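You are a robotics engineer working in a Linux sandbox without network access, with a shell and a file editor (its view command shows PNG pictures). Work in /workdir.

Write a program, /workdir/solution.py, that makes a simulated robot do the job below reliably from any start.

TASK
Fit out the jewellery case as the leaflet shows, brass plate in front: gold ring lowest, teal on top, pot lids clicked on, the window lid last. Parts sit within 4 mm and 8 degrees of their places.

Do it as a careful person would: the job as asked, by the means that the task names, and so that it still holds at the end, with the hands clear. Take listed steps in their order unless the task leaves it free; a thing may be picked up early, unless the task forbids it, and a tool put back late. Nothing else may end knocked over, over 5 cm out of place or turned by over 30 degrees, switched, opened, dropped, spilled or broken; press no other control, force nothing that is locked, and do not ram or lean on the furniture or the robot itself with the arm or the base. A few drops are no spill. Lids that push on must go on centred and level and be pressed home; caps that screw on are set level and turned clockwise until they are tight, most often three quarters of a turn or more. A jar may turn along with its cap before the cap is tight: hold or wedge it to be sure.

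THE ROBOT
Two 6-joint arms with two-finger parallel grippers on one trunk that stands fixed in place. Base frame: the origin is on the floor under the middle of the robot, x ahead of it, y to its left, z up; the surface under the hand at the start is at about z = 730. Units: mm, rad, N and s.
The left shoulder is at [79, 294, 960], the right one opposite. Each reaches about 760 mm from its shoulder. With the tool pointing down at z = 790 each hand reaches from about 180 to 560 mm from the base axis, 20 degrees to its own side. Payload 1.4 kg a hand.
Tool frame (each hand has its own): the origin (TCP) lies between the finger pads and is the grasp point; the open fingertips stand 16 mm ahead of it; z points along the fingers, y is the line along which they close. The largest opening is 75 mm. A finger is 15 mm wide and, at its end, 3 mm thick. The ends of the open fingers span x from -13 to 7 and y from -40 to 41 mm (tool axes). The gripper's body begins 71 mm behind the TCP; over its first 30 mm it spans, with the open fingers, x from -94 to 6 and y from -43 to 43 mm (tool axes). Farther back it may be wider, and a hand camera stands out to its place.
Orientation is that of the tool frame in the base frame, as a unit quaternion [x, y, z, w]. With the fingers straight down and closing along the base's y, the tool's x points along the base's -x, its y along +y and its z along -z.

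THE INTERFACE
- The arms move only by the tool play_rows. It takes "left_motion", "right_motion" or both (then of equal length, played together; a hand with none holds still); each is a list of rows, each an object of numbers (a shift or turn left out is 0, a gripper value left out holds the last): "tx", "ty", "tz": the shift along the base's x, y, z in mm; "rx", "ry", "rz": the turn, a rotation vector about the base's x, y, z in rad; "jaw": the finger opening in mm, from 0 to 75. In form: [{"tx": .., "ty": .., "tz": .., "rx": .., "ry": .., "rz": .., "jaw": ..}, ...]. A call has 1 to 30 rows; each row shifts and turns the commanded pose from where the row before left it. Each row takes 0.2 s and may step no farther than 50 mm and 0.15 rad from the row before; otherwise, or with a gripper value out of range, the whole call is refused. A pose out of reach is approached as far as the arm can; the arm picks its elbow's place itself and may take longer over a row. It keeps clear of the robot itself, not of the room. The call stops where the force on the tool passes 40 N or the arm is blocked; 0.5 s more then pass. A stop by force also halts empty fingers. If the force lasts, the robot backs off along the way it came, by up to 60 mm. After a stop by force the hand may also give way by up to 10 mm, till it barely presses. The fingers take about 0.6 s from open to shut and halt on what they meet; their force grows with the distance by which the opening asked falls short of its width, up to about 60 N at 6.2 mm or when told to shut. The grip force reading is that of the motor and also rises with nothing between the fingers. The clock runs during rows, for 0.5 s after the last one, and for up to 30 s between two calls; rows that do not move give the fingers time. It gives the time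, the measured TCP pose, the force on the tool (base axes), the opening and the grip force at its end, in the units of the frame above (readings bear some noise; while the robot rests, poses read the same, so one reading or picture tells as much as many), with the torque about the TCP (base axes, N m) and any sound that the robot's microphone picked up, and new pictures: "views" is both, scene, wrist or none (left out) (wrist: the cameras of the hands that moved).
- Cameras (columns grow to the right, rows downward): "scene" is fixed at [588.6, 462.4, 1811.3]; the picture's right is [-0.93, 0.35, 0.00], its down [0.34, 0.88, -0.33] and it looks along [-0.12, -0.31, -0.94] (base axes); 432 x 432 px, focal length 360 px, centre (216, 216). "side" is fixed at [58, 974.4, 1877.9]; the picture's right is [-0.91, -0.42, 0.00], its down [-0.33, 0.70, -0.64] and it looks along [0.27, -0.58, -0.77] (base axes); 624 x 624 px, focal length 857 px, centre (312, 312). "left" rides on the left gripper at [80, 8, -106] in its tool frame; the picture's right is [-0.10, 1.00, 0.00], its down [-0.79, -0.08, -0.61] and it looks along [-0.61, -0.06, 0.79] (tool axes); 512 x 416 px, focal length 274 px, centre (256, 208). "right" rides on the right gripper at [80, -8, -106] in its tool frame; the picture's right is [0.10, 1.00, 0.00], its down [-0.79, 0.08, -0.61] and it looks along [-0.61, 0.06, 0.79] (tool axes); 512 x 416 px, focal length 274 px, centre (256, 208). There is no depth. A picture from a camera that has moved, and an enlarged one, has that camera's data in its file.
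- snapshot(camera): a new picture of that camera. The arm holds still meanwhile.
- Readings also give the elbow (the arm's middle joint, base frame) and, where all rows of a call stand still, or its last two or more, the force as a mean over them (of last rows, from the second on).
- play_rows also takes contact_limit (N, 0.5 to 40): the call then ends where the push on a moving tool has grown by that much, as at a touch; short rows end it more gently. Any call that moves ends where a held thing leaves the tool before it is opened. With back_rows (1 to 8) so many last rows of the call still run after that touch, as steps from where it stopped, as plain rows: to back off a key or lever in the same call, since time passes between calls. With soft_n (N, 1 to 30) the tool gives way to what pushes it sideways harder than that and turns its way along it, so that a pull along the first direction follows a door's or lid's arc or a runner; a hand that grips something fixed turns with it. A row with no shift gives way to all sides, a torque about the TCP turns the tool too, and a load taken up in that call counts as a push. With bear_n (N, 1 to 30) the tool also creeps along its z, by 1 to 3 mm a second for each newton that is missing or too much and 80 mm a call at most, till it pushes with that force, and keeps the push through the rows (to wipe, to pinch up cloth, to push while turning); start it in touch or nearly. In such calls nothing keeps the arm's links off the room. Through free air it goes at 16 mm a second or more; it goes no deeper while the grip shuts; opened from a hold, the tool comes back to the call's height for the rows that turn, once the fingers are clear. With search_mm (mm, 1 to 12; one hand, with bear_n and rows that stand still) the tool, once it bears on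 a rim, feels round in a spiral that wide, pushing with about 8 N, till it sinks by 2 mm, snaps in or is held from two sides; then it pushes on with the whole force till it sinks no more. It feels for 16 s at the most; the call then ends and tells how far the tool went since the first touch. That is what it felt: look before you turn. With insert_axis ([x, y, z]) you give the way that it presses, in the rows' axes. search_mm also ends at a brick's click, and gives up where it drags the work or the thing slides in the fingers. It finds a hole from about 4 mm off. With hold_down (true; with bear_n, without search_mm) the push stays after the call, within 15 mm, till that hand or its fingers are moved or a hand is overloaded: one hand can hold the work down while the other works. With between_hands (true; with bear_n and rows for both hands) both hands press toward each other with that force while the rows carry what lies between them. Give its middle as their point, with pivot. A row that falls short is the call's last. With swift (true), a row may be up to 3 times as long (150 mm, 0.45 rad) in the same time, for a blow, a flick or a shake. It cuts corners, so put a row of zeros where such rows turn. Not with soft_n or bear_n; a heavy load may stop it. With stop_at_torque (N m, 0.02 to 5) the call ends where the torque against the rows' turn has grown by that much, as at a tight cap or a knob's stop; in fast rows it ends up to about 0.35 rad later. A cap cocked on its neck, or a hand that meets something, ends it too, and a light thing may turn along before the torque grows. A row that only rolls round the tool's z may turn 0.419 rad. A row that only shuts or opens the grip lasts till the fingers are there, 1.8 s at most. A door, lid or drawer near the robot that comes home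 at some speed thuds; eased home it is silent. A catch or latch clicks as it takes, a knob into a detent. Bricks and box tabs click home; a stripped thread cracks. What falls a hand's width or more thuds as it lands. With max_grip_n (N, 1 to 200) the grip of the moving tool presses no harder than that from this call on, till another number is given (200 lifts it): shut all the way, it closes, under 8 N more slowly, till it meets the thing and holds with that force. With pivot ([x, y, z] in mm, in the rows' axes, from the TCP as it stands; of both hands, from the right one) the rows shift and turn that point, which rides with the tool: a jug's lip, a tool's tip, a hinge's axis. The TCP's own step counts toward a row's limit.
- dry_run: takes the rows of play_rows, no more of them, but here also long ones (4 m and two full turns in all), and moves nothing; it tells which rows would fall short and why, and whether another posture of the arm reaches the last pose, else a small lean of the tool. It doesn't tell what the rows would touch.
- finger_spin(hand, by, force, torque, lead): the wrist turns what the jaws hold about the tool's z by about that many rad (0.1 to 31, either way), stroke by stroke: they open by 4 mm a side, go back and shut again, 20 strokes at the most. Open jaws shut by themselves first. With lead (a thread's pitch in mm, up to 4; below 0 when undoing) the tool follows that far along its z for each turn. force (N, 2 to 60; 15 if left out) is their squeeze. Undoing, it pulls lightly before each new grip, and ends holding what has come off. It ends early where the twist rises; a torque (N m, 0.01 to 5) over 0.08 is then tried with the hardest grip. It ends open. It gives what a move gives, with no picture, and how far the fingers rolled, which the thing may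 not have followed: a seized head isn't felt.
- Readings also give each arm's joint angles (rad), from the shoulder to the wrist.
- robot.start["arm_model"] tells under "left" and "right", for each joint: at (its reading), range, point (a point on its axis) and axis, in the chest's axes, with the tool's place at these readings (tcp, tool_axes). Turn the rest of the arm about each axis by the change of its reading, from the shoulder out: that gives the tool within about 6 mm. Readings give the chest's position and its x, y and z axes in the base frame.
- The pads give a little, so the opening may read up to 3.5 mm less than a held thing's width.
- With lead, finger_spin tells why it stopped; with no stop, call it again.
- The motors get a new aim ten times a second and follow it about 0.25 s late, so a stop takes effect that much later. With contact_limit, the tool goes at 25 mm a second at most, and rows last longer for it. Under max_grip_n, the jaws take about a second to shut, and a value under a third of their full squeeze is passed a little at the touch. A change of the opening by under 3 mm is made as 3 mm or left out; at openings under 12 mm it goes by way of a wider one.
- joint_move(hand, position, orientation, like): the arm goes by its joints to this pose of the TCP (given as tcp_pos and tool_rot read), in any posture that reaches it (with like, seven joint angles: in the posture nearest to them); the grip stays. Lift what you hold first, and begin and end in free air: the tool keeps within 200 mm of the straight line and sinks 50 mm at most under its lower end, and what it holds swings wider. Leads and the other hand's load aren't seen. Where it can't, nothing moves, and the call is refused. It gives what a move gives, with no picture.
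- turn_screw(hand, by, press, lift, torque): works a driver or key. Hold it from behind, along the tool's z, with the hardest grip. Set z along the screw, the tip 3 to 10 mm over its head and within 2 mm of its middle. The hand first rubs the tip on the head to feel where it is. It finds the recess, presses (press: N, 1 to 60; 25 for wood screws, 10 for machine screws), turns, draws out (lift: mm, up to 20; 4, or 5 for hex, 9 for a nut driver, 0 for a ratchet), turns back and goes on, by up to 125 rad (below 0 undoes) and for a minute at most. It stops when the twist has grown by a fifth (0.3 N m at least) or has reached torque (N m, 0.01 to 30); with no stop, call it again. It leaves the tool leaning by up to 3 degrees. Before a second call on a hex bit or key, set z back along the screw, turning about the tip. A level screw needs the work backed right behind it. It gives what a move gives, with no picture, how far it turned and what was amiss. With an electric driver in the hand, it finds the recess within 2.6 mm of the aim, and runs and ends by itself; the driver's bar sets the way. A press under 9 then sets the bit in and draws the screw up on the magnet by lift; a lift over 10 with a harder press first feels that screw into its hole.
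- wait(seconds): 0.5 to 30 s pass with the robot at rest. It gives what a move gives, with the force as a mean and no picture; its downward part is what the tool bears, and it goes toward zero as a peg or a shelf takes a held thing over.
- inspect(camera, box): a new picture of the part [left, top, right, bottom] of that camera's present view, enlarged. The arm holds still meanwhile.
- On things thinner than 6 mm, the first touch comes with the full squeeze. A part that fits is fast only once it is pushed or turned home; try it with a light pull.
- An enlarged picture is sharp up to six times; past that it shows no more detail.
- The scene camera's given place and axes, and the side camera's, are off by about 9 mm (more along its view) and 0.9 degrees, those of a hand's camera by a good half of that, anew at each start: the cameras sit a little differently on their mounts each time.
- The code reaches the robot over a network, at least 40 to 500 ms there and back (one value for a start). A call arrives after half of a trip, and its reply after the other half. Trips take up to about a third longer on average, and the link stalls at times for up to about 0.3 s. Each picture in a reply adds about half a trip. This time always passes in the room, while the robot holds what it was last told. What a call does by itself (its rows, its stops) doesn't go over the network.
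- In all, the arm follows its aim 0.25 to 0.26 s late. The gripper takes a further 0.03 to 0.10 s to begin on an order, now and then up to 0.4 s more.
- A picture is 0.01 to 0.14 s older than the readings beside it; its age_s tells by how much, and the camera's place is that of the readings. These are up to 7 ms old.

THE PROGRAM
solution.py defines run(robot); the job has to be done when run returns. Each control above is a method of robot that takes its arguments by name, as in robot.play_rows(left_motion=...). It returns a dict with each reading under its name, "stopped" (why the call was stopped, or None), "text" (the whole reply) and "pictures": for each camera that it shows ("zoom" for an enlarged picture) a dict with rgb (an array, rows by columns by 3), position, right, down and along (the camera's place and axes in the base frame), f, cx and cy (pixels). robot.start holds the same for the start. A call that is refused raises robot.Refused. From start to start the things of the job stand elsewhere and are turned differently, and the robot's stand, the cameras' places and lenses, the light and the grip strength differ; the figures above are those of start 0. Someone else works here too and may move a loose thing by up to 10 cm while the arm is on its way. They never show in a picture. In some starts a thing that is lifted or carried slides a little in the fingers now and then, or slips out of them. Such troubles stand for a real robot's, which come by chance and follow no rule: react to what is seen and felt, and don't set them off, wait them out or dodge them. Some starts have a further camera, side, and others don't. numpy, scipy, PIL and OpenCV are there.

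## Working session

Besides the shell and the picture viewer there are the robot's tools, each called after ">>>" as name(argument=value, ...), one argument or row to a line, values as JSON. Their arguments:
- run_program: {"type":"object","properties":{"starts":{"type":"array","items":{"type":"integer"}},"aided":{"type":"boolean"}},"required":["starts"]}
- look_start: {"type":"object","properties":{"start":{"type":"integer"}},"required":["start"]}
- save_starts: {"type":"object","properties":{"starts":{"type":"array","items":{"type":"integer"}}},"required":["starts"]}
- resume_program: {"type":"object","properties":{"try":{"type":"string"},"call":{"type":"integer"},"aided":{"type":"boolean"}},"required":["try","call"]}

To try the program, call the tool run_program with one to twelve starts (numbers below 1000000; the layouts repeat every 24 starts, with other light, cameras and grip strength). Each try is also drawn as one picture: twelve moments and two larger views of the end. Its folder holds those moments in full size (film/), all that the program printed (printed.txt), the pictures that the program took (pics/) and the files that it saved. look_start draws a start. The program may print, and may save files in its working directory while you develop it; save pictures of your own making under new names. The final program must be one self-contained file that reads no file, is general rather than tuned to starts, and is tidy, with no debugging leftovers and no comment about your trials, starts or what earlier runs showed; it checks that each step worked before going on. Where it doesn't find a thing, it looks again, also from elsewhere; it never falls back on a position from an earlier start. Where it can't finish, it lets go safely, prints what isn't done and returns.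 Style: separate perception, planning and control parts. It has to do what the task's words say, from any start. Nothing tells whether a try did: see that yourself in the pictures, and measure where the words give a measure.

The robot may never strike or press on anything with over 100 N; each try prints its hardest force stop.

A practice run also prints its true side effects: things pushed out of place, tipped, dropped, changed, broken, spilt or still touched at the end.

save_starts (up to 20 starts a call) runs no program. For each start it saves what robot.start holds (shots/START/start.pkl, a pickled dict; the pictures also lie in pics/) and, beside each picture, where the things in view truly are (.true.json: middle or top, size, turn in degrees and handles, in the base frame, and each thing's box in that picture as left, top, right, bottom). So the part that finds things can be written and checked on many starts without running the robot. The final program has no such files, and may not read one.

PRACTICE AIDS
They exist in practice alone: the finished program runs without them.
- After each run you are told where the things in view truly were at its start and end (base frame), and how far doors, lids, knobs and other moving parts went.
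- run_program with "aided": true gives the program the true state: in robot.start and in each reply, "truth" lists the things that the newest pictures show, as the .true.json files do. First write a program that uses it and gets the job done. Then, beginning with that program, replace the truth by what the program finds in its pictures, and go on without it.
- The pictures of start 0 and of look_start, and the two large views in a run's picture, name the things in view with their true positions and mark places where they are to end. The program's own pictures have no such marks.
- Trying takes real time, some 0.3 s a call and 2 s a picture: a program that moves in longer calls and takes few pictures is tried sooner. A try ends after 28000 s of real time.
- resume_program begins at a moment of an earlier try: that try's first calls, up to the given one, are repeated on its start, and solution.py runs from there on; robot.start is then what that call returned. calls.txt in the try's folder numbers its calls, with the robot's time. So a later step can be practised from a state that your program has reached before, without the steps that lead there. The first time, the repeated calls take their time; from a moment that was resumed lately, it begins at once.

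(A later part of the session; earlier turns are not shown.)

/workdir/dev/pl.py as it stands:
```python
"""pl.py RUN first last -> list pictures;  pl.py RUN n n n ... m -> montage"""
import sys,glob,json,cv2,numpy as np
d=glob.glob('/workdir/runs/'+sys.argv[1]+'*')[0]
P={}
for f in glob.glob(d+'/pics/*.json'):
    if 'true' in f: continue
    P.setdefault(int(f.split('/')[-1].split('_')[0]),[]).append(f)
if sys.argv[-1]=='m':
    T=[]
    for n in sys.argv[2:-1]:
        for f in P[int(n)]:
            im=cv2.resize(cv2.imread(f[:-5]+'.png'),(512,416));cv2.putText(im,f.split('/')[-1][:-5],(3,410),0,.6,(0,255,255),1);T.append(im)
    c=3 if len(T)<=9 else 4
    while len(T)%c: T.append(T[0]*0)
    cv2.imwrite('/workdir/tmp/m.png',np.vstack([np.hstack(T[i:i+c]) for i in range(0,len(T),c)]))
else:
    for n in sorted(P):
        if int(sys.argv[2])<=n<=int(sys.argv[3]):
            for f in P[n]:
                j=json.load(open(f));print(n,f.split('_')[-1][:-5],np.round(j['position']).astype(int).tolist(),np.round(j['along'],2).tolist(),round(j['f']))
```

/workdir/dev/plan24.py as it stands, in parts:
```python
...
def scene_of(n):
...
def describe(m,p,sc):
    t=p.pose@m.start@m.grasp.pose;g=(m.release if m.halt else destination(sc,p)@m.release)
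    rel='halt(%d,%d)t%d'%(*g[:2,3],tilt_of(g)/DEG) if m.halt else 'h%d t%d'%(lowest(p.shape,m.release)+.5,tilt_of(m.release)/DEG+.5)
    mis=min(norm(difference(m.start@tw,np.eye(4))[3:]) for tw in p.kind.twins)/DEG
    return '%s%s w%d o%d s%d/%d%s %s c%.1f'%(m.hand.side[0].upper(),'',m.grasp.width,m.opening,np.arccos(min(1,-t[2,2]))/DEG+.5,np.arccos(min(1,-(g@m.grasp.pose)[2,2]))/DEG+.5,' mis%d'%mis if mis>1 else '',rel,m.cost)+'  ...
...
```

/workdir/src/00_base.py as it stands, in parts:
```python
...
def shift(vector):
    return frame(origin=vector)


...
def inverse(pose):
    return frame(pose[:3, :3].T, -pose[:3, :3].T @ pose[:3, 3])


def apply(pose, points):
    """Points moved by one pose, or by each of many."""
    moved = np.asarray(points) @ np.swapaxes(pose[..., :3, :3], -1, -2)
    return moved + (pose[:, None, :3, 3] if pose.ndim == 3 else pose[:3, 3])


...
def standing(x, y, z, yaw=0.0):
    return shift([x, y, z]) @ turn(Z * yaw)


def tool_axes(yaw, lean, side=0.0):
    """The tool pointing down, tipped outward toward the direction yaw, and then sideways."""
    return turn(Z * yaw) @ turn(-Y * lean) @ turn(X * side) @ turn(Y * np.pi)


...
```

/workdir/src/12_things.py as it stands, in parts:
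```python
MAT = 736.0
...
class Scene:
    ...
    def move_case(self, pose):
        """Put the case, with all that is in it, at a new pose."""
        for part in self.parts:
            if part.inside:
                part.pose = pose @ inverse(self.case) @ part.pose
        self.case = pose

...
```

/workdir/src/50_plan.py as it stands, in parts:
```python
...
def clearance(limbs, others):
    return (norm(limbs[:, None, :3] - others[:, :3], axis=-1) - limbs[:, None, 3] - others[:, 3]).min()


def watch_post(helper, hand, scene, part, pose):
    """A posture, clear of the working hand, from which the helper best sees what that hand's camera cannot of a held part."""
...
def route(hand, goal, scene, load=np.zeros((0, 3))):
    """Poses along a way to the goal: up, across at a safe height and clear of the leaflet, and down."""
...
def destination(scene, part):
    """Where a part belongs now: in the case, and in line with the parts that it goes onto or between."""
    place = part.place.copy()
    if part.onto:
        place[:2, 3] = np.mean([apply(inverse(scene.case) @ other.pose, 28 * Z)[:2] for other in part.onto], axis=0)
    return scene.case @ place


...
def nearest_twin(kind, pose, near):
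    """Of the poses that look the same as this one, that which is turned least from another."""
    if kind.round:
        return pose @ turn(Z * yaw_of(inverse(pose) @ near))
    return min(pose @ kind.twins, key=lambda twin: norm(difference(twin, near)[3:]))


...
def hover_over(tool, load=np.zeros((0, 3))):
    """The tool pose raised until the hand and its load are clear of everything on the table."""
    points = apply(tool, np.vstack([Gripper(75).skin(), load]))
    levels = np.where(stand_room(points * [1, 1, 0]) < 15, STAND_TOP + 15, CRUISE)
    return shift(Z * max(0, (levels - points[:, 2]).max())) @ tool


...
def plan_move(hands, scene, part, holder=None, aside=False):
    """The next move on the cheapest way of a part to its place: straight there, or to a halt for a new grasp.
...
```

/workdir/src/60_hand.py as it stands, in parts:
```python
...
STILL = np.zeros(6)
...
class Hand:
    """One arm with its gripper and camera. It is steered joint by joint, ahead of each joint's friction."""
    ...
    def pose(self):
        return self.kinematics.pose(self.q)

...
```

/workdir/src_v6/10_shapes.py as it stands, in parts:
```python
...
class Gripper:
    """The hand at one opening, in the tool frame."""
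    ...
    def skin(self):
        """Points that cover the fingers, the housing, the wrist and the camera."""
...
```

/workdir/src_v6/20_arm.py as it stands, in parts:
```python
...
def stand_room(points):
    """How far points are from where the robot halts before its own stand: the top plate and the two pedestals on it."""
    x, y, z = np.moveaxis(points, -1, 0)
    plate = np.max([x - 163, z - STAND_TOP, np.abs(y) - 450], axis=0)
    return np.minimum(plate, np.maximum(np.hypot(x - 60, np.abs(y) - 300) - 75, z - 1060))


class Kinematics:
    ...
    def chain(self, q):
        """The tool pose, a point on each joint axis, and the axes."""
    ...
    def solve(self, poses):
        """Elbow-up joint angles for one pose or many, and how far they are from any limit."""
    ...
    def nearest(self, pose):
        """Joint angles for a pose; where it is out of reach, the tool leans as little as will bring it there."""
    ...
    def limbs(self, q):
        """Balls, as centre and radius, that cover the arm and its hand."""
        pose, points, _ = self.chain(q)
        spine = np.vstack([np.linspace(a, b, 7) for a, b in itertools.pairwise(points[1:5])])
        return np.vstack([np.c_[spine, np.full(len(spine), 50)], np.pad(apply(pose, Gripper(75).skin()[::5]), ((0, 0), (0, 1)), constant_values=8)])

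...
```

```bash
cd /workdir && python3 dev/pl.py 045_start213 55 125; sed -n 45,72p runs/045_start213/calls.txt | tr '\n' ';'; echo; sed -n 108,125p src/20_arm.py; cat dev/lib.py | head -40; cat dev/harness.py | head -70; python3 dev/pl.py 045_start213 90 94 106 m
```

```text
55 right [560, -230, 976] [0.03, 0.86, -0.51] 274
57 right [554, -230, 982] [0.01, 0.86, -0.52] 274
58 right [183, -398, 992] [0.59, 0.16, -0.79] 274
61 left [203, 397, 1075] [0.58, 0.35, -0.73] 274
62 left [433, 407, 1047] [0.82, -0.27, -0.51] 274
64 left [307, 82, 995] [0.01, 0.63, -0.77] 274
65 left [28, 163, 1021] [0.87, -0.06, -0.48] 274
66 left [406, 10, 946] [0.64, 0.69, -0.35] 274
68 left [330, 322, 928] [0.03, 0.62, -0.78] 274
70 left [329, 309, 929] [0.06, 0.63, -0.78] 274
73 left [329, 311, 901] [0.05, 0.62, -0.78] 274
83 left [441, 187, 947] [-0.03, -0.63, -0.77] 274
86 left [441, 186, 947] [-0.03, -0.63, -0.77] 274
90 right [327, 28, 1132] [0.0, 0.61, -0.79] 274
94 left [399, 166, 941] [-0.05, -0.62, -0.78] 274
106 left [406, 163, 931] [-0.04, -0.61, -0.79] 274
108 left [406, 164, 948] [-0.02, -0.62, -0.78] 274
120 left [405, 164, 948] [-0.02, -0.63, -0.78] 274
45 235.5 s play_rows;46 258.3 s play_rows;47 261.0 s play_rows;48 262.7 s play_rows;49 264.6 s play_rows;50 264.7 s snapshot;51 266.3 s play_rows;52 267.5 s play_rows;53 268.8 s play_rows;54 270.0 s play_rows;55 271.1 s play_rows;56 272.1 s play_rows;57 274.8 s play_rows;58 281.6 s play_rows;59 283.1 s play_rows;60 290.2 s play_rows;61 290.3 s snapshot;62 291.7 s play_rows;63 293.1 s play_rows;64 299.9 s play_rows;65 305.4 s play_rows;66 313.8 s play_rows;67 315.4 s play_rows;68 321.7 s play_rows;69 328.5 s play_rows;70 329.3 s joint_move;71 330.4 s play_rows;72 331.2 s joint_move;

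    def limbs(self, q):
        """Balls, as centre and radius, that cover the arm and its hand."""
        pose, points, _ = self.chain(q)
        spine = np.vstack([np.linspace(a, b, 7) for a, b in itertools.pairwise(points[1:5])])
        return np.vstack([np.c_[spine, np.full(len(spine), 50)], np.pad(apply(pose, Gripper(75).skin()[::5]), ((0, 0), (0, 1)), constant_values=8)])

    def weight_torques(self, q):
        """Roughly what the arm's own weight puts on each joint, in N m."""
        pose, points, axes = self.chain(q)
        masses = [(1.3, points[1:3].mean(0), 2), (1.0, points[2:4].mean(0), 3), (0.6, points[3:5].mean(0), 4),
                  (0.25, apply(pose, [-44, 0, -130]), 5), (0.7, apply(pose, [-40, 0, -80]), 6)]
        torques = np.zeros(6)
        for mass, centre, carriers in masses:
            lever = centre - points[:carriers]
            torques[:carriers] += 0.00981 * mass * (lever[:, 0] * axes[:carriers, 1] - lever[:, 1] * axes[:carriers, 0])
        return torques

import glob,pickle,sys,time,json
for _f in sorted(glob.glob('/workdir/src/*.py')): exec(compile(open(_f).read(),_f,'exec'))
def log(*a): print(*a)
np.set_printoptions(precision=1,suppress=True,linewidth=200)
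def draw(view,items,k=2,box=None):
    im=cv2.resize(np.ascontiguousarray(view.rgb[:,:,::-1]),None,fx=k,fy=k,interpolation=cv2.INTER_CUBIC)
    for o in items:
        for p in (o.pixels if hasattr(o,'pixels') else o): cv2.circle(im,tuple(int(round(((c+.5)*k-.5)*16)) for c in p),14,(0,255,255),-1,cv2.LINE_AA,4)
    if box is not None:
        b=(np.array(box)*k).astype(int).clip(0);im=im[b[1]:b[3],b[0]:b[2]]
    return im
def mont(ims,cols,f='/workdir/tmp/m.png',w=None):
    if w: ims=[cv2.resize(i,(w,max(1,i.shape[0]*w//i.shape[1])),interpolation=cv2.INTER_AREA if w<i.shape[1] else cv2.INTER_CUBIC) for i in ims]
    H=max(i.shape[0] for i in ims);W=max(i.shape[1] for i in ims)
    ims=[np.pad(i,((0,H-i.shape[0]+2),(0,W-i.shape[1]+2),(0,0))) for i in ims]
    while len(ims)%cols: ims.append(ims[0]*0)
    cv2.imwrite(f,np.vstack([np.hstack(ims[i:i+cols]) for i in range(0,len(ims),cols)]))
def label(im,t):
    im=np.ascontiguousarray(im);cv2.putText(im,t,(3,14),0,.5,(0,0,0),3);cv2.putText(im,t,(3,14),0,.5,(255,255,255),1);return im
def bundle(make,x0,xsig,groups,iters=4,reach=3,log=print):
    """groups: list of dict(views=[(view,arg,others)],pose,expected,prior); make(x,arg)->Shape"""
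    x=np.array(x0,float);n=len(x);xsig=np.array(xsig,float)
    for it in range(iters):
        rc=reach[it] if np.ndim(reach) else reach
        H=np.diag(xsig**-2);b=H@(np.array(x0)-x);parts=[];res=[]
        for g in groups:
            A=[];T=[];W=[]
            for v,arg,others in g['views']:
                o=v.outline(make(x,arg),g['pose'],others)
                if len(o.points)<5: continue
                off,w=v.edges_near(o.pixels,o.normals,rc);sg=rc/2-.55
                ag=w*np.exp(-.5*(off/sg)**2);sh=ag/(ag.sum(1,keepdims=True)+.15);ww=sh.sum(1);t=(sh*off).sum(1)/(ww+1e-9)
                Jp=v.sensitivity(o.points,o.normals,g['pose'][:3,3]);Jx=np.zeros((len(t),n))
                for k in range(n):
                    xx=x.copy();xx[k]+=1e-3;o2=v.outline(make(xx,arg),g['pose'],others)
                    d=o2.pixels[None]-o.pixels[:,None];j=norm(d,axis=2).argmin(1);d=d[np.arange(len(j)),j]
                    Jx[:,k]=np.where(norm(d,axis=1)<.05,(d*o.normals).sum(1)/1e-3,0)
                A.append(np.c_[Jx,Jp]);T.append(t);W.append(ww);res.append((t,ww))
            if not A: parts.append(None);continue
            A=np.vstack(A);T=np.concatenate(T);W=np.concatenate(W)/1.4**2

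import time,pickle,base64,traceback,zlib,os
np.set_printoptions(precision=1,suppress=True,linewidth=220,floatmode='fixed',sign=' ')
_out=open('out.txt','w');_t0=time.time();_kept=[];_creeps=[];_hops=[];_R=None;os.makedirs('k',exist_ok=True)
def log(*a): print('%d|'%(_R.calls if _R else 0),*a,file=_out,flush=True)
PARTCAP=600;TIMECAP=9000
class Proxy:
    def __init__(s,robot,start,calls): s.r=robot;s.start=start;s.Refused=robot.Refused;s.calls=s.mark=calls;s.time=0;s.truth={}
    def __getattr__(s,n):
        def f(**k):
            s.calls+=1
            if s.calls-s.mark>PARTCAP or time.time()-_t0>TIMECAP: log('CAP');raise Stop
            r=getattr(s.r,n)(**k);s.time=r.get('time',s.time)
            for p in (r.get('pictures') or {}).values(): p['call']=s.calls
            extra=[l[:260] for l in r['text'].split('\n') if l.strip() and not l.startswith(('picture','left joints allow','right joints allow','time:','stops so far','left_','right_','chest '))]
            if n not in('inspect','snapshot') and (r.get('stopped') or extra): log('   TEXT',r.get('stopped'),extra)
            if r.get('truth'): s.truth=r['truth']
            return r
        return f
_vi=View.__init__
def _vinit(s,picture,camera,hands=()): _vi(s,picture,camera,hands);s.call=picture.get('call',0)
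View.__init__=_vinit
def keep(tag,views,bodies):
    ims=[]
    for v in views:
        im=np.ascontiguousarray(v.rgb[:,:,::-1])
        for b in bodies:
            if not v.sees(apply(b.pose,b.shape.ridges[::7,:3])).any(): continue
            for p in v.outline(b.shape,b.pose,[o for o in bodies if o is not b],spacing=6).pixels: cv2.circle(im,tuple(int(round(c*16)) for c in p),10,(0,255,255),-1,cv2.LINE_AA,4)
        cv2.putText(im,'%d %s'%(v.call,tag),(3,410),0,.5,(255,255,255),1);ims.append(im)
    while len(ims)>2 and len(ims)%3: ims.append(ims[0]*0)
    cv2.imwrite('k/%04d.jpg'%_R.calls,np.vstack([np.hstack(ims[i:i+3]) for i in range(0,len(ims),3)]),[1,88])
    _kept.append((tag,_R.calls,[(v.call,v.camera,v.focal,v.centre,[(h.pose,h.shape.gap) for h in v.hands]) for v in views],scene_state(_J.scene),[h.grasp and tuple(h.grasp) for h in _J.hands]))
def describe(m,p,sc):
    t=p.pose@m.start@m.grasp.pose;g=(m.release if m.halt else destination(sc,p)@m.release)
    rel='halt(%d,%d)t%d'%(*g[:2,3],tilt_of(g)/DEG) if m.halt else 'h%d t%d'%(lowest(p.shape,m.release)+.5,tilt_of(m.release)/DEG+.5)
    mis=min(norm(difference(m.start@tw,np.eye(4))[3:]) for tw in p.kind.twins)/DEG
    return '%s w%d o%d s%d/%d%s %s c%.1f'%(m.hand.side[0].upper(),m.grasp.width,m.opening,np.arccos(min(1,-t[2,2]))/DEG+.5,np.arccos(min(1,-(g@m.grasp.pose)[2,2]))/DEG+.5,' mis%d'%mis if mis>1 else '',rel,m.cost)
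def scene_state(sc): return dict(case=sc.case,table=sc.table,rack=sc.rack and sc.rack.pose,parts=[(p.name,p.place,p.pose,p.inside,[sc.parts.index(o) for o in p.onto],p.racked) for p in sc.parts])
def scene_from(st):
    sc=Scene(st['case']);sc.table=st['table'];sc.rack=None if st['rack'] is None else Body(RACK,st['rack']);pool=sc.parts;sc.parts=[]
    for name,place,pose,inside,onto,*racked in st['parts']:
        p=next(q for q in pool if q.name==name);pool.remove(p);p.pose=pose;p.inside=inside;p.racked=racked[0] if racked else 'divider' in name
        if p.kind is ROLL: p.place=place
        sc.parts.append(p)
    for p,t in zip(sc.parts,st['parts']): p.onto=[sc.parts[k] for k in t[4]]
    return sc
def light(r): return {k:v for k,v in r.items() if k not in('pictures','truth')}
class Stop(Exception): pass
def checkpoint(job,part):
    if part.inside: return
    k=job.scene.parts.index(part)
    start=light(_R.start);start['pictures']={s:{a:b for a,b in _R.start['pictures'][s].items() if a!='rgb'} for s in('left','right')}
    st=dict(start=start,calls=_R.calls,scene=scene_state(job.scene),busy=[h in job.busy for h in job.hands],
            hands=[dict(kicks=h.kicks,command=h.command,heading=h.heading,motor=h.motor,aim=h.aim,slack=h.slack,reply=light(h.reply),dev=h.calibration.deviations,terms=h.friction.terms,spread=h.friction.spread) for h in job.hands])
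    pickle.dump(st,open('ck%d.pkl'%k,'wb'));pickle.dump(_kept,open('kept.pkl','wb'));pickle.dump(_hops,open('hops.pkl','wb'))
    log('=== %d %s  sim %d real %d cpu %d'%(k,part.name,_R.time,time.time()-_t0,time.process_time()))
    _R.mark=_R.calls
    if k>=STOP: raise Stop
def run(robot):
    global _R,_J
    st=pickle.loads(zlib.decompress(base64.b64decode(STATE))) if STATE else None
    if st:
        for p in st['start']['pictures'].values(): p['rgb']=np.zeros((416,512,3),np.uint8)
    _R=Proxy(robot,st['start'] if st else robot.start,st['calls'] if st else 0);_J=job=Job(_R)
    if st:
        job.scene=scene_from(st['scene']);job.busy={h for h,b in zip(job.hands,st['busy']) if b}
        for h,d in zip(job.hands,st['hands']):
            h.motor,h.aim,h.slack,h.reply,h.picture=d['motor'],d['aim'],d['slack'],d['reply'],None;h.command=d.get('command',h.kinematics.pose(d['aim']));h.calibration.adopt(d['dev']);h.kicks=d.get('kicks',h.kicks);h.heading=d.get('heading',STILL);h.friction.terms,h.friction.spread=d['terms'],d['spread']
    try:
```

```bash
cd /workdir && python3 - <<'E'
import cv2,numpy as np
f=['runs/045_start213/film/'+n for n in ('08_349s.png','09_415s.png','10_516s.png')]
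cv2.imwrite('tmp/f.png',np.hstack([cv2.imread(x) for x in f]))
E
```

```text
(no output)
```

View /workdir/tmp/f.png

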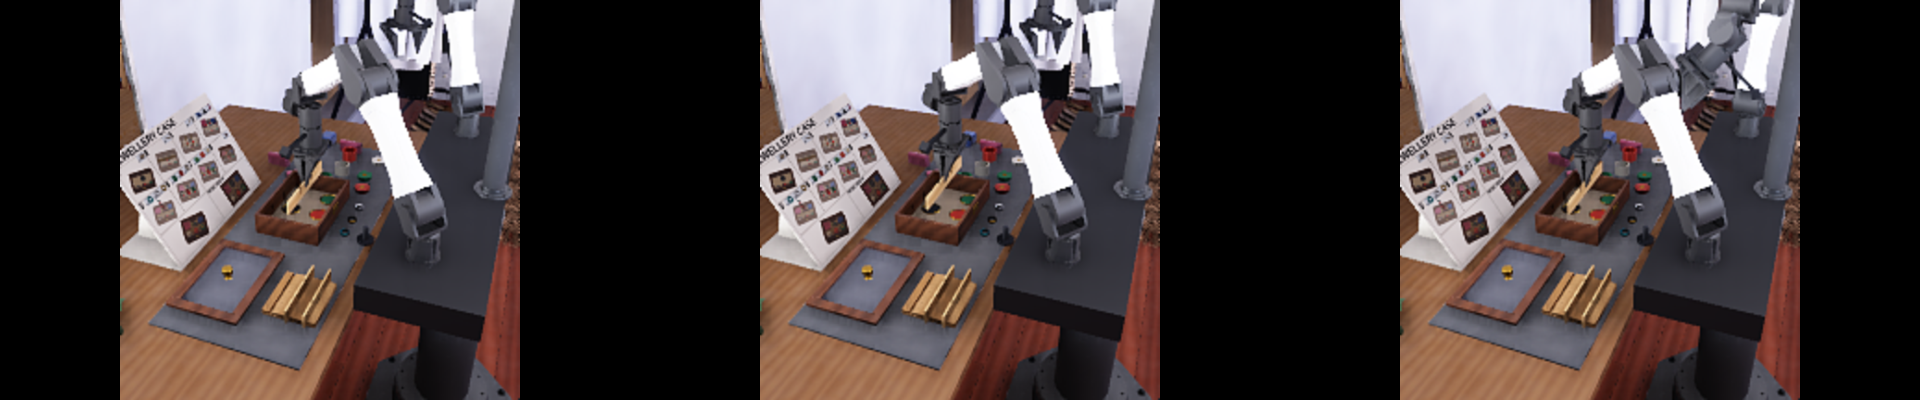

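```bash
cd /workdir && cat dev/plan24.py; ls shots | tr '\n' ' '; sed -n 173,224p src/50_plan.py; sed -n '/^def plan_move/,$p' src/50_plan.py
```

```text
exec(open('/workdir/dev/lib.py').read())
class FH:
    def __init__(s,st,side): s.side=side;s.kinematics=Kinematics(st,side)
def scene_of(n):
    st=pickle.load(open(f'/workdir/shots/{n}/start.pkl','rb'));T={}
    for f in glob.glob(f'/workdir/shots/{n}/pics/*.true.json'):
        for t in json.load(open(f))['things']: T[(t['name'],tuple(t['centre']))]=t
    T=list(T.values());c=[t for t in T if 'case' in t['name']][0]
    sc=Scene(standing(c['centre'][0]+1,c['centre'][1],MAT,(c['yaw']+90)*DEG))
    sc.rack=Body(RACK,sc.case@shift([-150,280,0]))
    for p in sc.parts:
        if p.kind is POT_LID: p.pose=sc.case@shift([-150,{'red':-185,'green':-272,'white':-358}[p.colour],0]);continue
        key={'ring post':'post','ring roll':'roll'}.get(p.name,p.name).split()
        t=[t for t in T if all(k in t['name'].split() for k in key)]
        if not t: print('missing',p.name);p.pose=sc.case@shift([-100,-300,0]);continue
        t=t[0];T.remove(t);yaw=t['yaw']*DEG+(np.pi/2 if p.kind in(ROLL,WINDOW_LID) else 0)
        p.pose=standing(*t['centre'][:2],t['foot_top_z'][0],yaw);p.racked='divider' in p.name
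        if p.kind is ROLL and t['foot_top_z'][1]-t['foot_top_z'][0]<28: p.pose=p.pose@ROLL.rests[1]
    return st,sc
def describe(m,p,sc):
    t=p.pose@m.start@m.grasp.pose;g=(m.release if m.halt else destination(sc,p)@m.release)
    rel='halt(%d,%d)t%d'%(*g[:2,3],tilt_of(g)/DEG) if m.halt else 'h%d t%d'%(lowest(p.shape,m.release)+.5,tilt_of(m.release)/DEG+.5)
    mis=min(norm(difference(m.start@tw,np.eye(4))[3:]) for tw in p.kind.twins)/DEG
    return '%s%s w%d o%d s%d/%d%s %s c%.1f'%(m.hand.side[0].upper(),'',m.grasp.width,m.opening,np.arccos(min(1,-t[2,2]))/DEG+.5,np.arccos(min(1,-(g@m.grasp.pose)[2,2]))/DEG+.5,' mis%d'%mis if mis>1 else '',rel,m.cost)+' b%.2f/%.2f'%tuple(m.hand.kinematics.solve(x)[0][2]-m.hand.kinematics.straight for x in(t,g@m.grasp.pose))
if __name__=='__main__':
  verbose=len(sys.argv)<4
  for n in map(int,sys.argv[1:]):
    st,sc=scene_of(n);hands=[FH(st,s) for s in('left','right')];t0=time.time();out=[];cnt=0
    order_by_reach(hands,sc)
    for p in sc.parts:
        line=[];c0=0
        try:
            for k in range(5):
                m=plan_move(hands,sc,p)
                while not m:
                    b=find_blocker(hands,sc,p)
                    if not b: raise Trouble()
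                    mb=plan_move(hands,sc,b,aside=True);line.append('ASIDE '+b.name+' '+describe(mb,b,sc));b.pose=mb.release;c0=50;m=plan_move(hands,sc,p)
                line.append(describe(m,p,sc));cnt+=1;c0=max(c0,m.cost-4*m.halt)
                if not m.halt: break
                g=m.release
                if tilt_of(g)<.7: g=standing(*g[:2,3],MAT,yaw_of(g))
                p.pose=g
        except Trouble as e: line.append('FAIL');c0=99
        p.pose=destination(sc,p);p.inside=True
        if verbose or c0>11: out.append('   %s: %s'%(p.name,' | '.join(line)))
    print(n,sc.case[:2,3],cnt,'moves %.0fs'%(time.time()-t0));print('\n'.join(out),flush=True)
0 1 10 11 12 13 14 15 16 17 18 19 2 20 21 22 23 3 4 5 6 7 8 9 
def repeat_costs(hand, tools, part):
    """How much each tool pose resembles those with which the hand has had no luck at this part."""
    cost = np.zeros(tools.shape[:-2])
    for side, tool in part.failures:
        turned = norm(tools[..., :3, :3] - tool[:3, :3], axis=(-2, -1)) / 0.4
        cost += 2.5 * (side == hand.side) * np.exp(-turned ** 2 - (norm(tools[..., :3, 3] - tool[:3, 3], axis=-1) / 30) ** 2)
    return cost


def sway(hand, kind, pose):
    """The motion that takes a part from its place to where it is when it has just swung in, near side first."""
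    gate = kind.gates[-1]
    if not gate.dip:
        return np.eye(4)
    return shift(gate.dip * Z - 2 * outward_of(hand, pose)) @ entry(hand, kind, pose, gate)[0] @ inverse(pose)


def camera_costs(tools, scene):
    """How near the hand's camera comes to the mat, and how far it sinks behind the walls while the hand works in the case."""
    heights = apply(tools, [Gripper.EYE])[:, 0, 2] - MAT
    return 0.03 * np.maximum(36 - heights, 0) ** 2 + 0.002 * np.maximum(RIM + 35 - heights, 0) ** 2 * scene.within_case(tools[0])


def grasp_table(hand, scene, part, grasps, variants, openings, ground, motion=np.eye(4)):
    """For each grasp of a part its least cost over some (pose, cost) variants, with that pose and opening.

    There has to be room for the open fingers, and for the closed ones after a further motion.
    """
    poses = np.array([pose @ twin for pose, _ in variants for twin in part.kind.twins])
    tools = poses[:, None] @ np.array([grasp.pose for grasp in grasps])
    base = posture_costs(hand, tools) + repeat_costs(hand, tools, part)
    base += np.repeat([cost for _, cost in variants], len(part.kind.twins))[:, None]
    widths, ranks = np.array([grasp.width for grasp in grasps]), base.argsort(0).argsort(0)
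    cost, chosen = np.full(base.shape, np.inf), np.zeros(base.shape)
    for width, (first, last) in itertools.product(np.unique(widths), itertools.pairwise([0, 2, 8, np.inf])):
        for opening, extra in openings(width):
            todo = (base + extra < cost.min(0)) & (widths == width) & (first <= ranks) & (ranks < last)
            crowding = np.zeros(base.shape)
            for stage, gap in (np.eye(4), opening), (motion, width):
                if todo.any():
                    crowding[todo] = np.maximum(crowding[todo], crowding_costs(stage @ tools[todo], gap, scene, part, ground))
                    todo &= base + extra + crowding < cost
            cost[todo], chosen[todo] = base[todo] + extra + crowding[todo], opening
    best, columns = cost.argmin(0), np.arange(len(grasps))
    return cost[best, columns], poses[best], chosen[best, columns]


def lowest(shape, pose):
    return apply(pose, shape.hull)[:, 2].min()


def plan_move(hands, scene, part, holder=None, aside=False):
    """The next move on the cheapest way of a part to its place: straight there, or to a halt for a new grasp.

    If a hand holds the part already, the move goes on from the grip that it has. A part that is only to be
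    put aside goes to a halt. Gives None where there is no way.
    """
    def tables(variants, openings, ground, motions=(np.eye(4), np.eye(4))):
        rows = [grasp_table(hand, scene, part, grasps, variants, openings, ground, motion) for hand, motion in zip(hands, motions)]
        return [np.array(column) for column in zip(*rows)]

    grasps = part.kind.grasps + ([holder.grasp] if holder else [])
    goal, own = destination(scene, part), np.array([grasp.cost for grasp in grasps])
    pick, starts, openings = tables(pick_variants(part), pick_openings, lowest(part.shape, part.pose))
    if holder:
        pick[:] = np.inf
        pick[hands.index(holder), -1] = 0
    onward, releases, partings = tables([(goal @ pose, cost) for pose, cost in part.kind.releases], release_openings, MAT,
                                        [sway(hand, part.kind, goal) for hand in hands])
    halting = np.zeros(onward.shape, bool)
    if not np.isfinite(pick.min()):
        return None
    if aside or (part.kind.radius < 50 and (pick + own + onward).min() > onward.min() + 4.5):
        rests = part.kind.rests if part.kind is ROLL and tilt_of(part.pose) > 0.5 else part.kind.rests[:1]
        tipped = UPRIGHT + (rocked((0, 10.5, 0), (12, 20), 0.1) if len(rests) > 1 else [])
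        stops = []
        for spot, rest in itertools.product(halts(hands, scene, part), rests):
            upright = tilt_of(rest) < 0.1
            for yaw in [0] if part.kind.round else np.arange(0, 180 if upright else 360, 30) * DEG:
                pose = standing(*spot, yaw) @ rest
                put = tables([(pose @ change, cost) for change, cost in (tipped if upright else UPRIGHT)], release_openings, MAT)
                stops.append((put, tables([(pose, 0.0)], pick_openings, MAT)[0]))
        for _ in rests:
            known = np.zeros(onward.shape) if aside else onward.copy()
            onward[aside] = np.inf
            for (put, poses, gaps), again in stops:
                via = put + 3 + (again + own + known).min()
                better = via < onward
                onward[better], releases[better], partings[better], halting[better] = via[better], poses[better], gaps[better], True
    total = pick + own + onward
    best = np.unravel_index(total.argmin(), total.shape)
    if not np.isfinite(total[best]):
        return None
    return Move(hands[best[0]], grasps[best[1]], inverse(part.pose) @ starts[best], openings[best],
                releases[best] if halting[best] else inverse(goal) @ releases[best], partings[best], halting[best], total[best])
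```

>>> save_starts(
  starts=[213],
)

```text
shots/213: start.pkl, pics/000_scene.true.json, pics/000_right.true.json, pics/000_left.true.json, pics/000_side.true.json
```

```bash
cd /workdir && cat > tmp/h213.py <<'E'
import sys;sys.argv=['x'];__name__='x'
exec(open('/workdir/dev/plan24.py').read())
np.set_printoptions(precision=2,suppress=True,linewidth=200)
st,sc=scene_of(213)
class R: start=st
hands=[Hand(R,s) for s in('left','right')];hands[1].partner,hands[0].partner=hands
L,Rh=hands
def setq(h,q): h.motor=h.aim=q;h.slack=STILL;h.motor=q-(h.q-q)
part=sc.parts[0]
mv=plan_move(hands,sc,part);print(describe(mv,part,sc))
for case in [(444,109),(412,80)]:
    sc.move_case(standing(*case,MAT,0))
    L.grasp,L.load=mv.grasp,part;part.racked=False
    tool=hover_over(destination(sc,part)@mv.release@mv.grasp.pose,L.cargo);setq(L,L.kinematics.nearest(tool));part.pose=L.pose@inverse(L.grasp.pose)
    print('left cam',(L.pose@L.calibration.mount)[:3,3])
    setq(Rh,Rh.kinematics.nearest(shift([250,-560,1000])@tool_axes(-.9,.1)))
    q=watch_post(Rh,L,sc,part,shift(Z*part.kind.gates[0].height)@nearest_twin(part.kind,destination(sc,part),part.pose))
    P=Rh.kinematics.pose(q);print(q,P[:3,3],P[:3,2],'room',Rh.kinematics.solve(P)[1]);print(Rh.kinematics.limits)
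    path=np.array(route(Rh,P,sc));qs,room=Rh.kinematics.solve(path);W=L.kinematics.limbs(L.q)
    for k in range(0,len(path),2):
        sk=apply(path[k],Gripper(75).skin());pts=Rh.kinematics.chain(qs[k])[1]
        print(k,path[k][:3,3].round(),qs[k],'%.2f'%room[k],'stand %d clear %d'%(stand_room(sk).min(),clearance(Rh.kinematics.limbs(qs[k]),W)),'minx',sk[sk[:,0].argmin()].round(),'elbow',pts[2].round(),'wrist',pts[3].round())
E
python3 tmp/h213.py; grep -n "def hover_over" -A12 src/*.py; grep -rhoE "out of reach[^]]{0,200}" runs/04[0-4]*/out.txt runs/03[89]*/out.txt | sed 's/[0-9.]\+/N/g' | sort | uniq -c | sort -rn | head
```

```text
L w5 o25 s0/0 h0 t0 c0.2 b1.94/1.15
left cam [452.09 188.11 950.98]
[ 1.39 -0.01  1.74  1.03  0.52  1.51] [ 166.73   41.11 1019.98] [ 0.54  0.23 -0.81] room 0.5041653376150135
[[-2.58 -1.54  0.03 -1.54 -1.54 -2.06]
 [ 3.02  2.06  3.05  1.54  1.54  2.06]]
0 [ 250. -560. 1000.] [-0.94  0.27  1.42  1.35 -0.   -0.04] 0.19 stand 113 clear 411 minx [ 163. -485. 1121.] elbow [ 114. -374. 1214.] wrist [ 263. -575. 1244.]
2 [ 295. -520. 1000.] [-0.74  0.25  1.45  1.32  0.04  0.09] 0.21 stand 109 clear 407 minx [ 204. -446. 1119.] elbow [ 123. -358. 1216.] wrist [ 307. -527. 1244.]
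4 [ 333. -472. 1001.] [-0.55  0.23  1.47  1.29  0.08  0.22] 0.24 stand 127 clear 403 minx [ 236. -399. 1116.] elbow [ 128. -341. 1217.] wrist [ 341. -472. 1245.]
6 [ 362. -418. 1001.] [-0.35  0.2   1.5   1.27  0.13  0.35] 0.27 stand 128 clear 353 minx [ 258. -347. 1112.] elbow [ 129. -325. 1219.] wrist [ 364. -413. 1246.]
8 [ 380. -360. 1002.] [-0.16  0.18  1.53  1.24  0.17  0.48] 0.29 stand 133 clear 298 minx [ 268. -293. 1106.] elbow [ 126. -311. 1220.] wrist [ 374. -351. 1246.]
10 [ 388. -300. 1002.] [0.03 0.15 1.55 1.22 0.21 0.61] 0.32 stand 142 clear 242 minx [ 268. -238. 1100.] elbow [ 121. -298. 1221.] wrist [ 371. -290. 1246.]
12 [ 386. -239. 1003.] [0.23 0.13 1.58 1.19 0.26 0.74] 0.35 stand 153 clear 182 minx [ 257. -184. 1094.] elbow [ 113. -288. 1222.] wrist [ 358. -231. 1247.]
14 [ 373. -179. 1005.] [0.42 0.11 1.61 1.16 0.3  0.87] 0.37 stand 165 clear 130 minx [ 235. -133. 1088.] elbow [ 104. -280. 1223.] wrist [ 333. -178. 1247.]
16 [ 349. -122. 1006.] [0.61 0.08 1.64 1.14 0.34 0.99] 0.40 stand 151 clear 93 minx [ 204.  -87. 1082.] elbow [  94. -276. 1223.] wrist [ 299. -131. 1246.]
18 [ 315.  -70. 1009.] [0.81 0.06 1.66 1.11 0.39 1.12] 0.43 stand 130 clear 66 minx [ 165.  -48. 1077.] elbow [  85. -274. 1224.] wrist [ 258.  -93. 1246.]
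20 [ 273.  -24. 1012.] [1.   0.04 1.69 1.08 0.43 1.25] 0.45 stand 111 clear 54 minx [ 118.  -16. 1074.] elbow [  76. -275. 1224.] wrist [ 211.  -63. 1246.]
22 [ 223.   13. 1015.] [1.2  0.01 1.72 1.06 0.47 1.38] 0.48 stand 112 clear 54 minx [  66.    6. 1072.] elbow [  68. -278. 1224.] wrist [ 160.  -45. 1245.]
24 [ 167.   41. 1020.] [ 1.39 -0.01  1.74  1.03  0.52  1.51] 0.50 stand 114 clear 66 minx [   9.   18. 1071.] elbow [  63. -283. 1224.] wrist [ 108.  -36. 1244.]
left cam [420.09 159.12 950.98]
[ 1.27 -0.25  2.15  0.64  0.56  0.66] [214.4  -26.58 986.55] [ 0.65  0.3  -0.7 ] room 0.8916065351457039
[[-2.58 -1.54  0.03 -1.54 -1.54 -2.06]
 [ 3.02  2.06  3.05  1.54  1.54  2.06]]
0 [ 250. -560. 1000.] [-0.94  0.27  1.42  1.35 -0.   -0.04] 0.19 stand 113 clear 368 minx [ 163. -485. 1121.] elbow [ 114. -374. 1214.] wrist [ 263. -575. 1244.]
2 [ 290. -524.  998.] [-0.75  0.23  1.48  1.29  0.04  0.02] 0.25 stand 107 clear 365 minx [ 194. -454. 1115.] elbow [ 119. -355. 1217.] wrist [ 302. -526. 1242.]
4 [ 324. -483.  997.] [-0.57  0.19  1.54  1.23  0.09  0.08] 0.31 stand 122 clear 361 minx [ 219. -418. 1108.] elbow [ 118. -337. 1219.] wrist [ 330. -473. 1241.]
6 [ 350. -436.  995.] [-0.39  0.14  1.6   1.17  0.14  0.14] 0.36 stand 116 clear 348 minx [ 235. -378. 1101.] elbow [ 113. -322. 1221.] wrist [ 346. -416. 1238.]
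8 [ 369. -386.  993.] [-0.2   0.1   1.66  1.11  0.18  0.19] 0.42 stand 111 clear 294 minx [ 243. -337. 1092.] elbow [ 105. -309. 1223.] wrist [ 352. -360. 1235.]
10 [ 378. -333.  992.] [-0.02  0.05  1.72  1.05  0.23  0.25] 0.48 stand 107 clear 240 minx [ 242. -297. 1082.] elbow [  94. -301. 1224.] wrist [ 347. -305. 1232.]
12 [ 379. -280.  991.] [0.17 0.01 1.78 1.   0.28 0.31] 0.54 stand 104 clear 187 minx [ 235. -258. 1072.] elbow [  83. -296. 1224.] wrist [ 331. -255. 1228.]
14 [ 370. -228.  990.] [ 0.35 -0.03  1.84  0.94  0.33  0.37] 0.60 stand 102 clear 134 minx [ 220. -222. 1062.] elbow [  71. -296. 1224.] wrist [ 308. -210. 1224.]
16 [ 354. -178.  989.] [ 0.53 -0.08  1.9   0.88  0.37  0.43] 0.66 stand 102 clear 88 minx [ 199. -190. 1051.] elbow [  60. -300. 1223.] wrist [ 277. -172. 1219.]
18 [ 329. -131.  988.] [ 0.72 -0.12  1.96  0.82  0.42  0.48] 0.72 stand 102 clear 54 minx [ 169. -119. 1035.] elbow [  51. -308. 1222.] wrist [ 241. -142. 1214.]
20 [296. -90. 987.] [ 0.9  -0.16  2.02  0.76  0.47  0.54] 0.77 stand 104 clear 53 minx [ 130.  -76. 1202.] elbow [  46. -318. 1220.] wrist [ 202. -121. 1208.]
22 [258. -55. 987.] [ 1.08 -0.21  2.08  0.7   0.51  0.6 ] 0.83 stand 93 clear 59 minx [  82.  -71. 1193.] elbow [  44. -330. 1218.] wrist [ 162. -108. 1202.]
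24 [214. -27. 987.] [ 1.27 -0.25  2.14  0.64  0.56  0.66] 0.89 stand 95 clear 76 minx [  34.  -77. 1184.] elbow [  46. -344. 1216.] wrist [ 121. -104. 1195.]
src/50_plan.py:325:def hover_over(tool, load=np.zeros((0, 3))):
src/50_plan.py-326-    """The tool pose raised until the hand and its load are clear of everything on the table."""
src/50_plan.py-327-    points = apply(tool, np.vstack([Gripper(75).skin(), load]))
src/50_plan.py-328-    levels = np.where(stand_room(points * [1, 1, 0]) < 15, STAND_TOP + 15, CRUISE)
src/50_plan.py-329-    return shift(Z * max(0, (levels - points[:, 2]).max())) @ tool
src/50_plan.py-330-
src/50_plan.py-331-
src/50_plan.py-332-def look_over(hand, tool, part):
src/50_plan.py-333-    """The hover pose over a tool pose, drawn back where the tool leans so much that its camera would look past the part."""
src/50_plan.py-334-    back, pose = -unit(tool[:3, 2] * [1, 1, 0]), hover_over(tool)
src/50_plan.py-335-    for _ in range(5):
src/50_plan.py-336-        _, down, along = apply(inverse(pose @ hand.calibration.mount), apply(part.pose, part.shape.hull)).T
src/50_plan.py-337-        farther = hover_over(shift(15 * back) @ pose)
```

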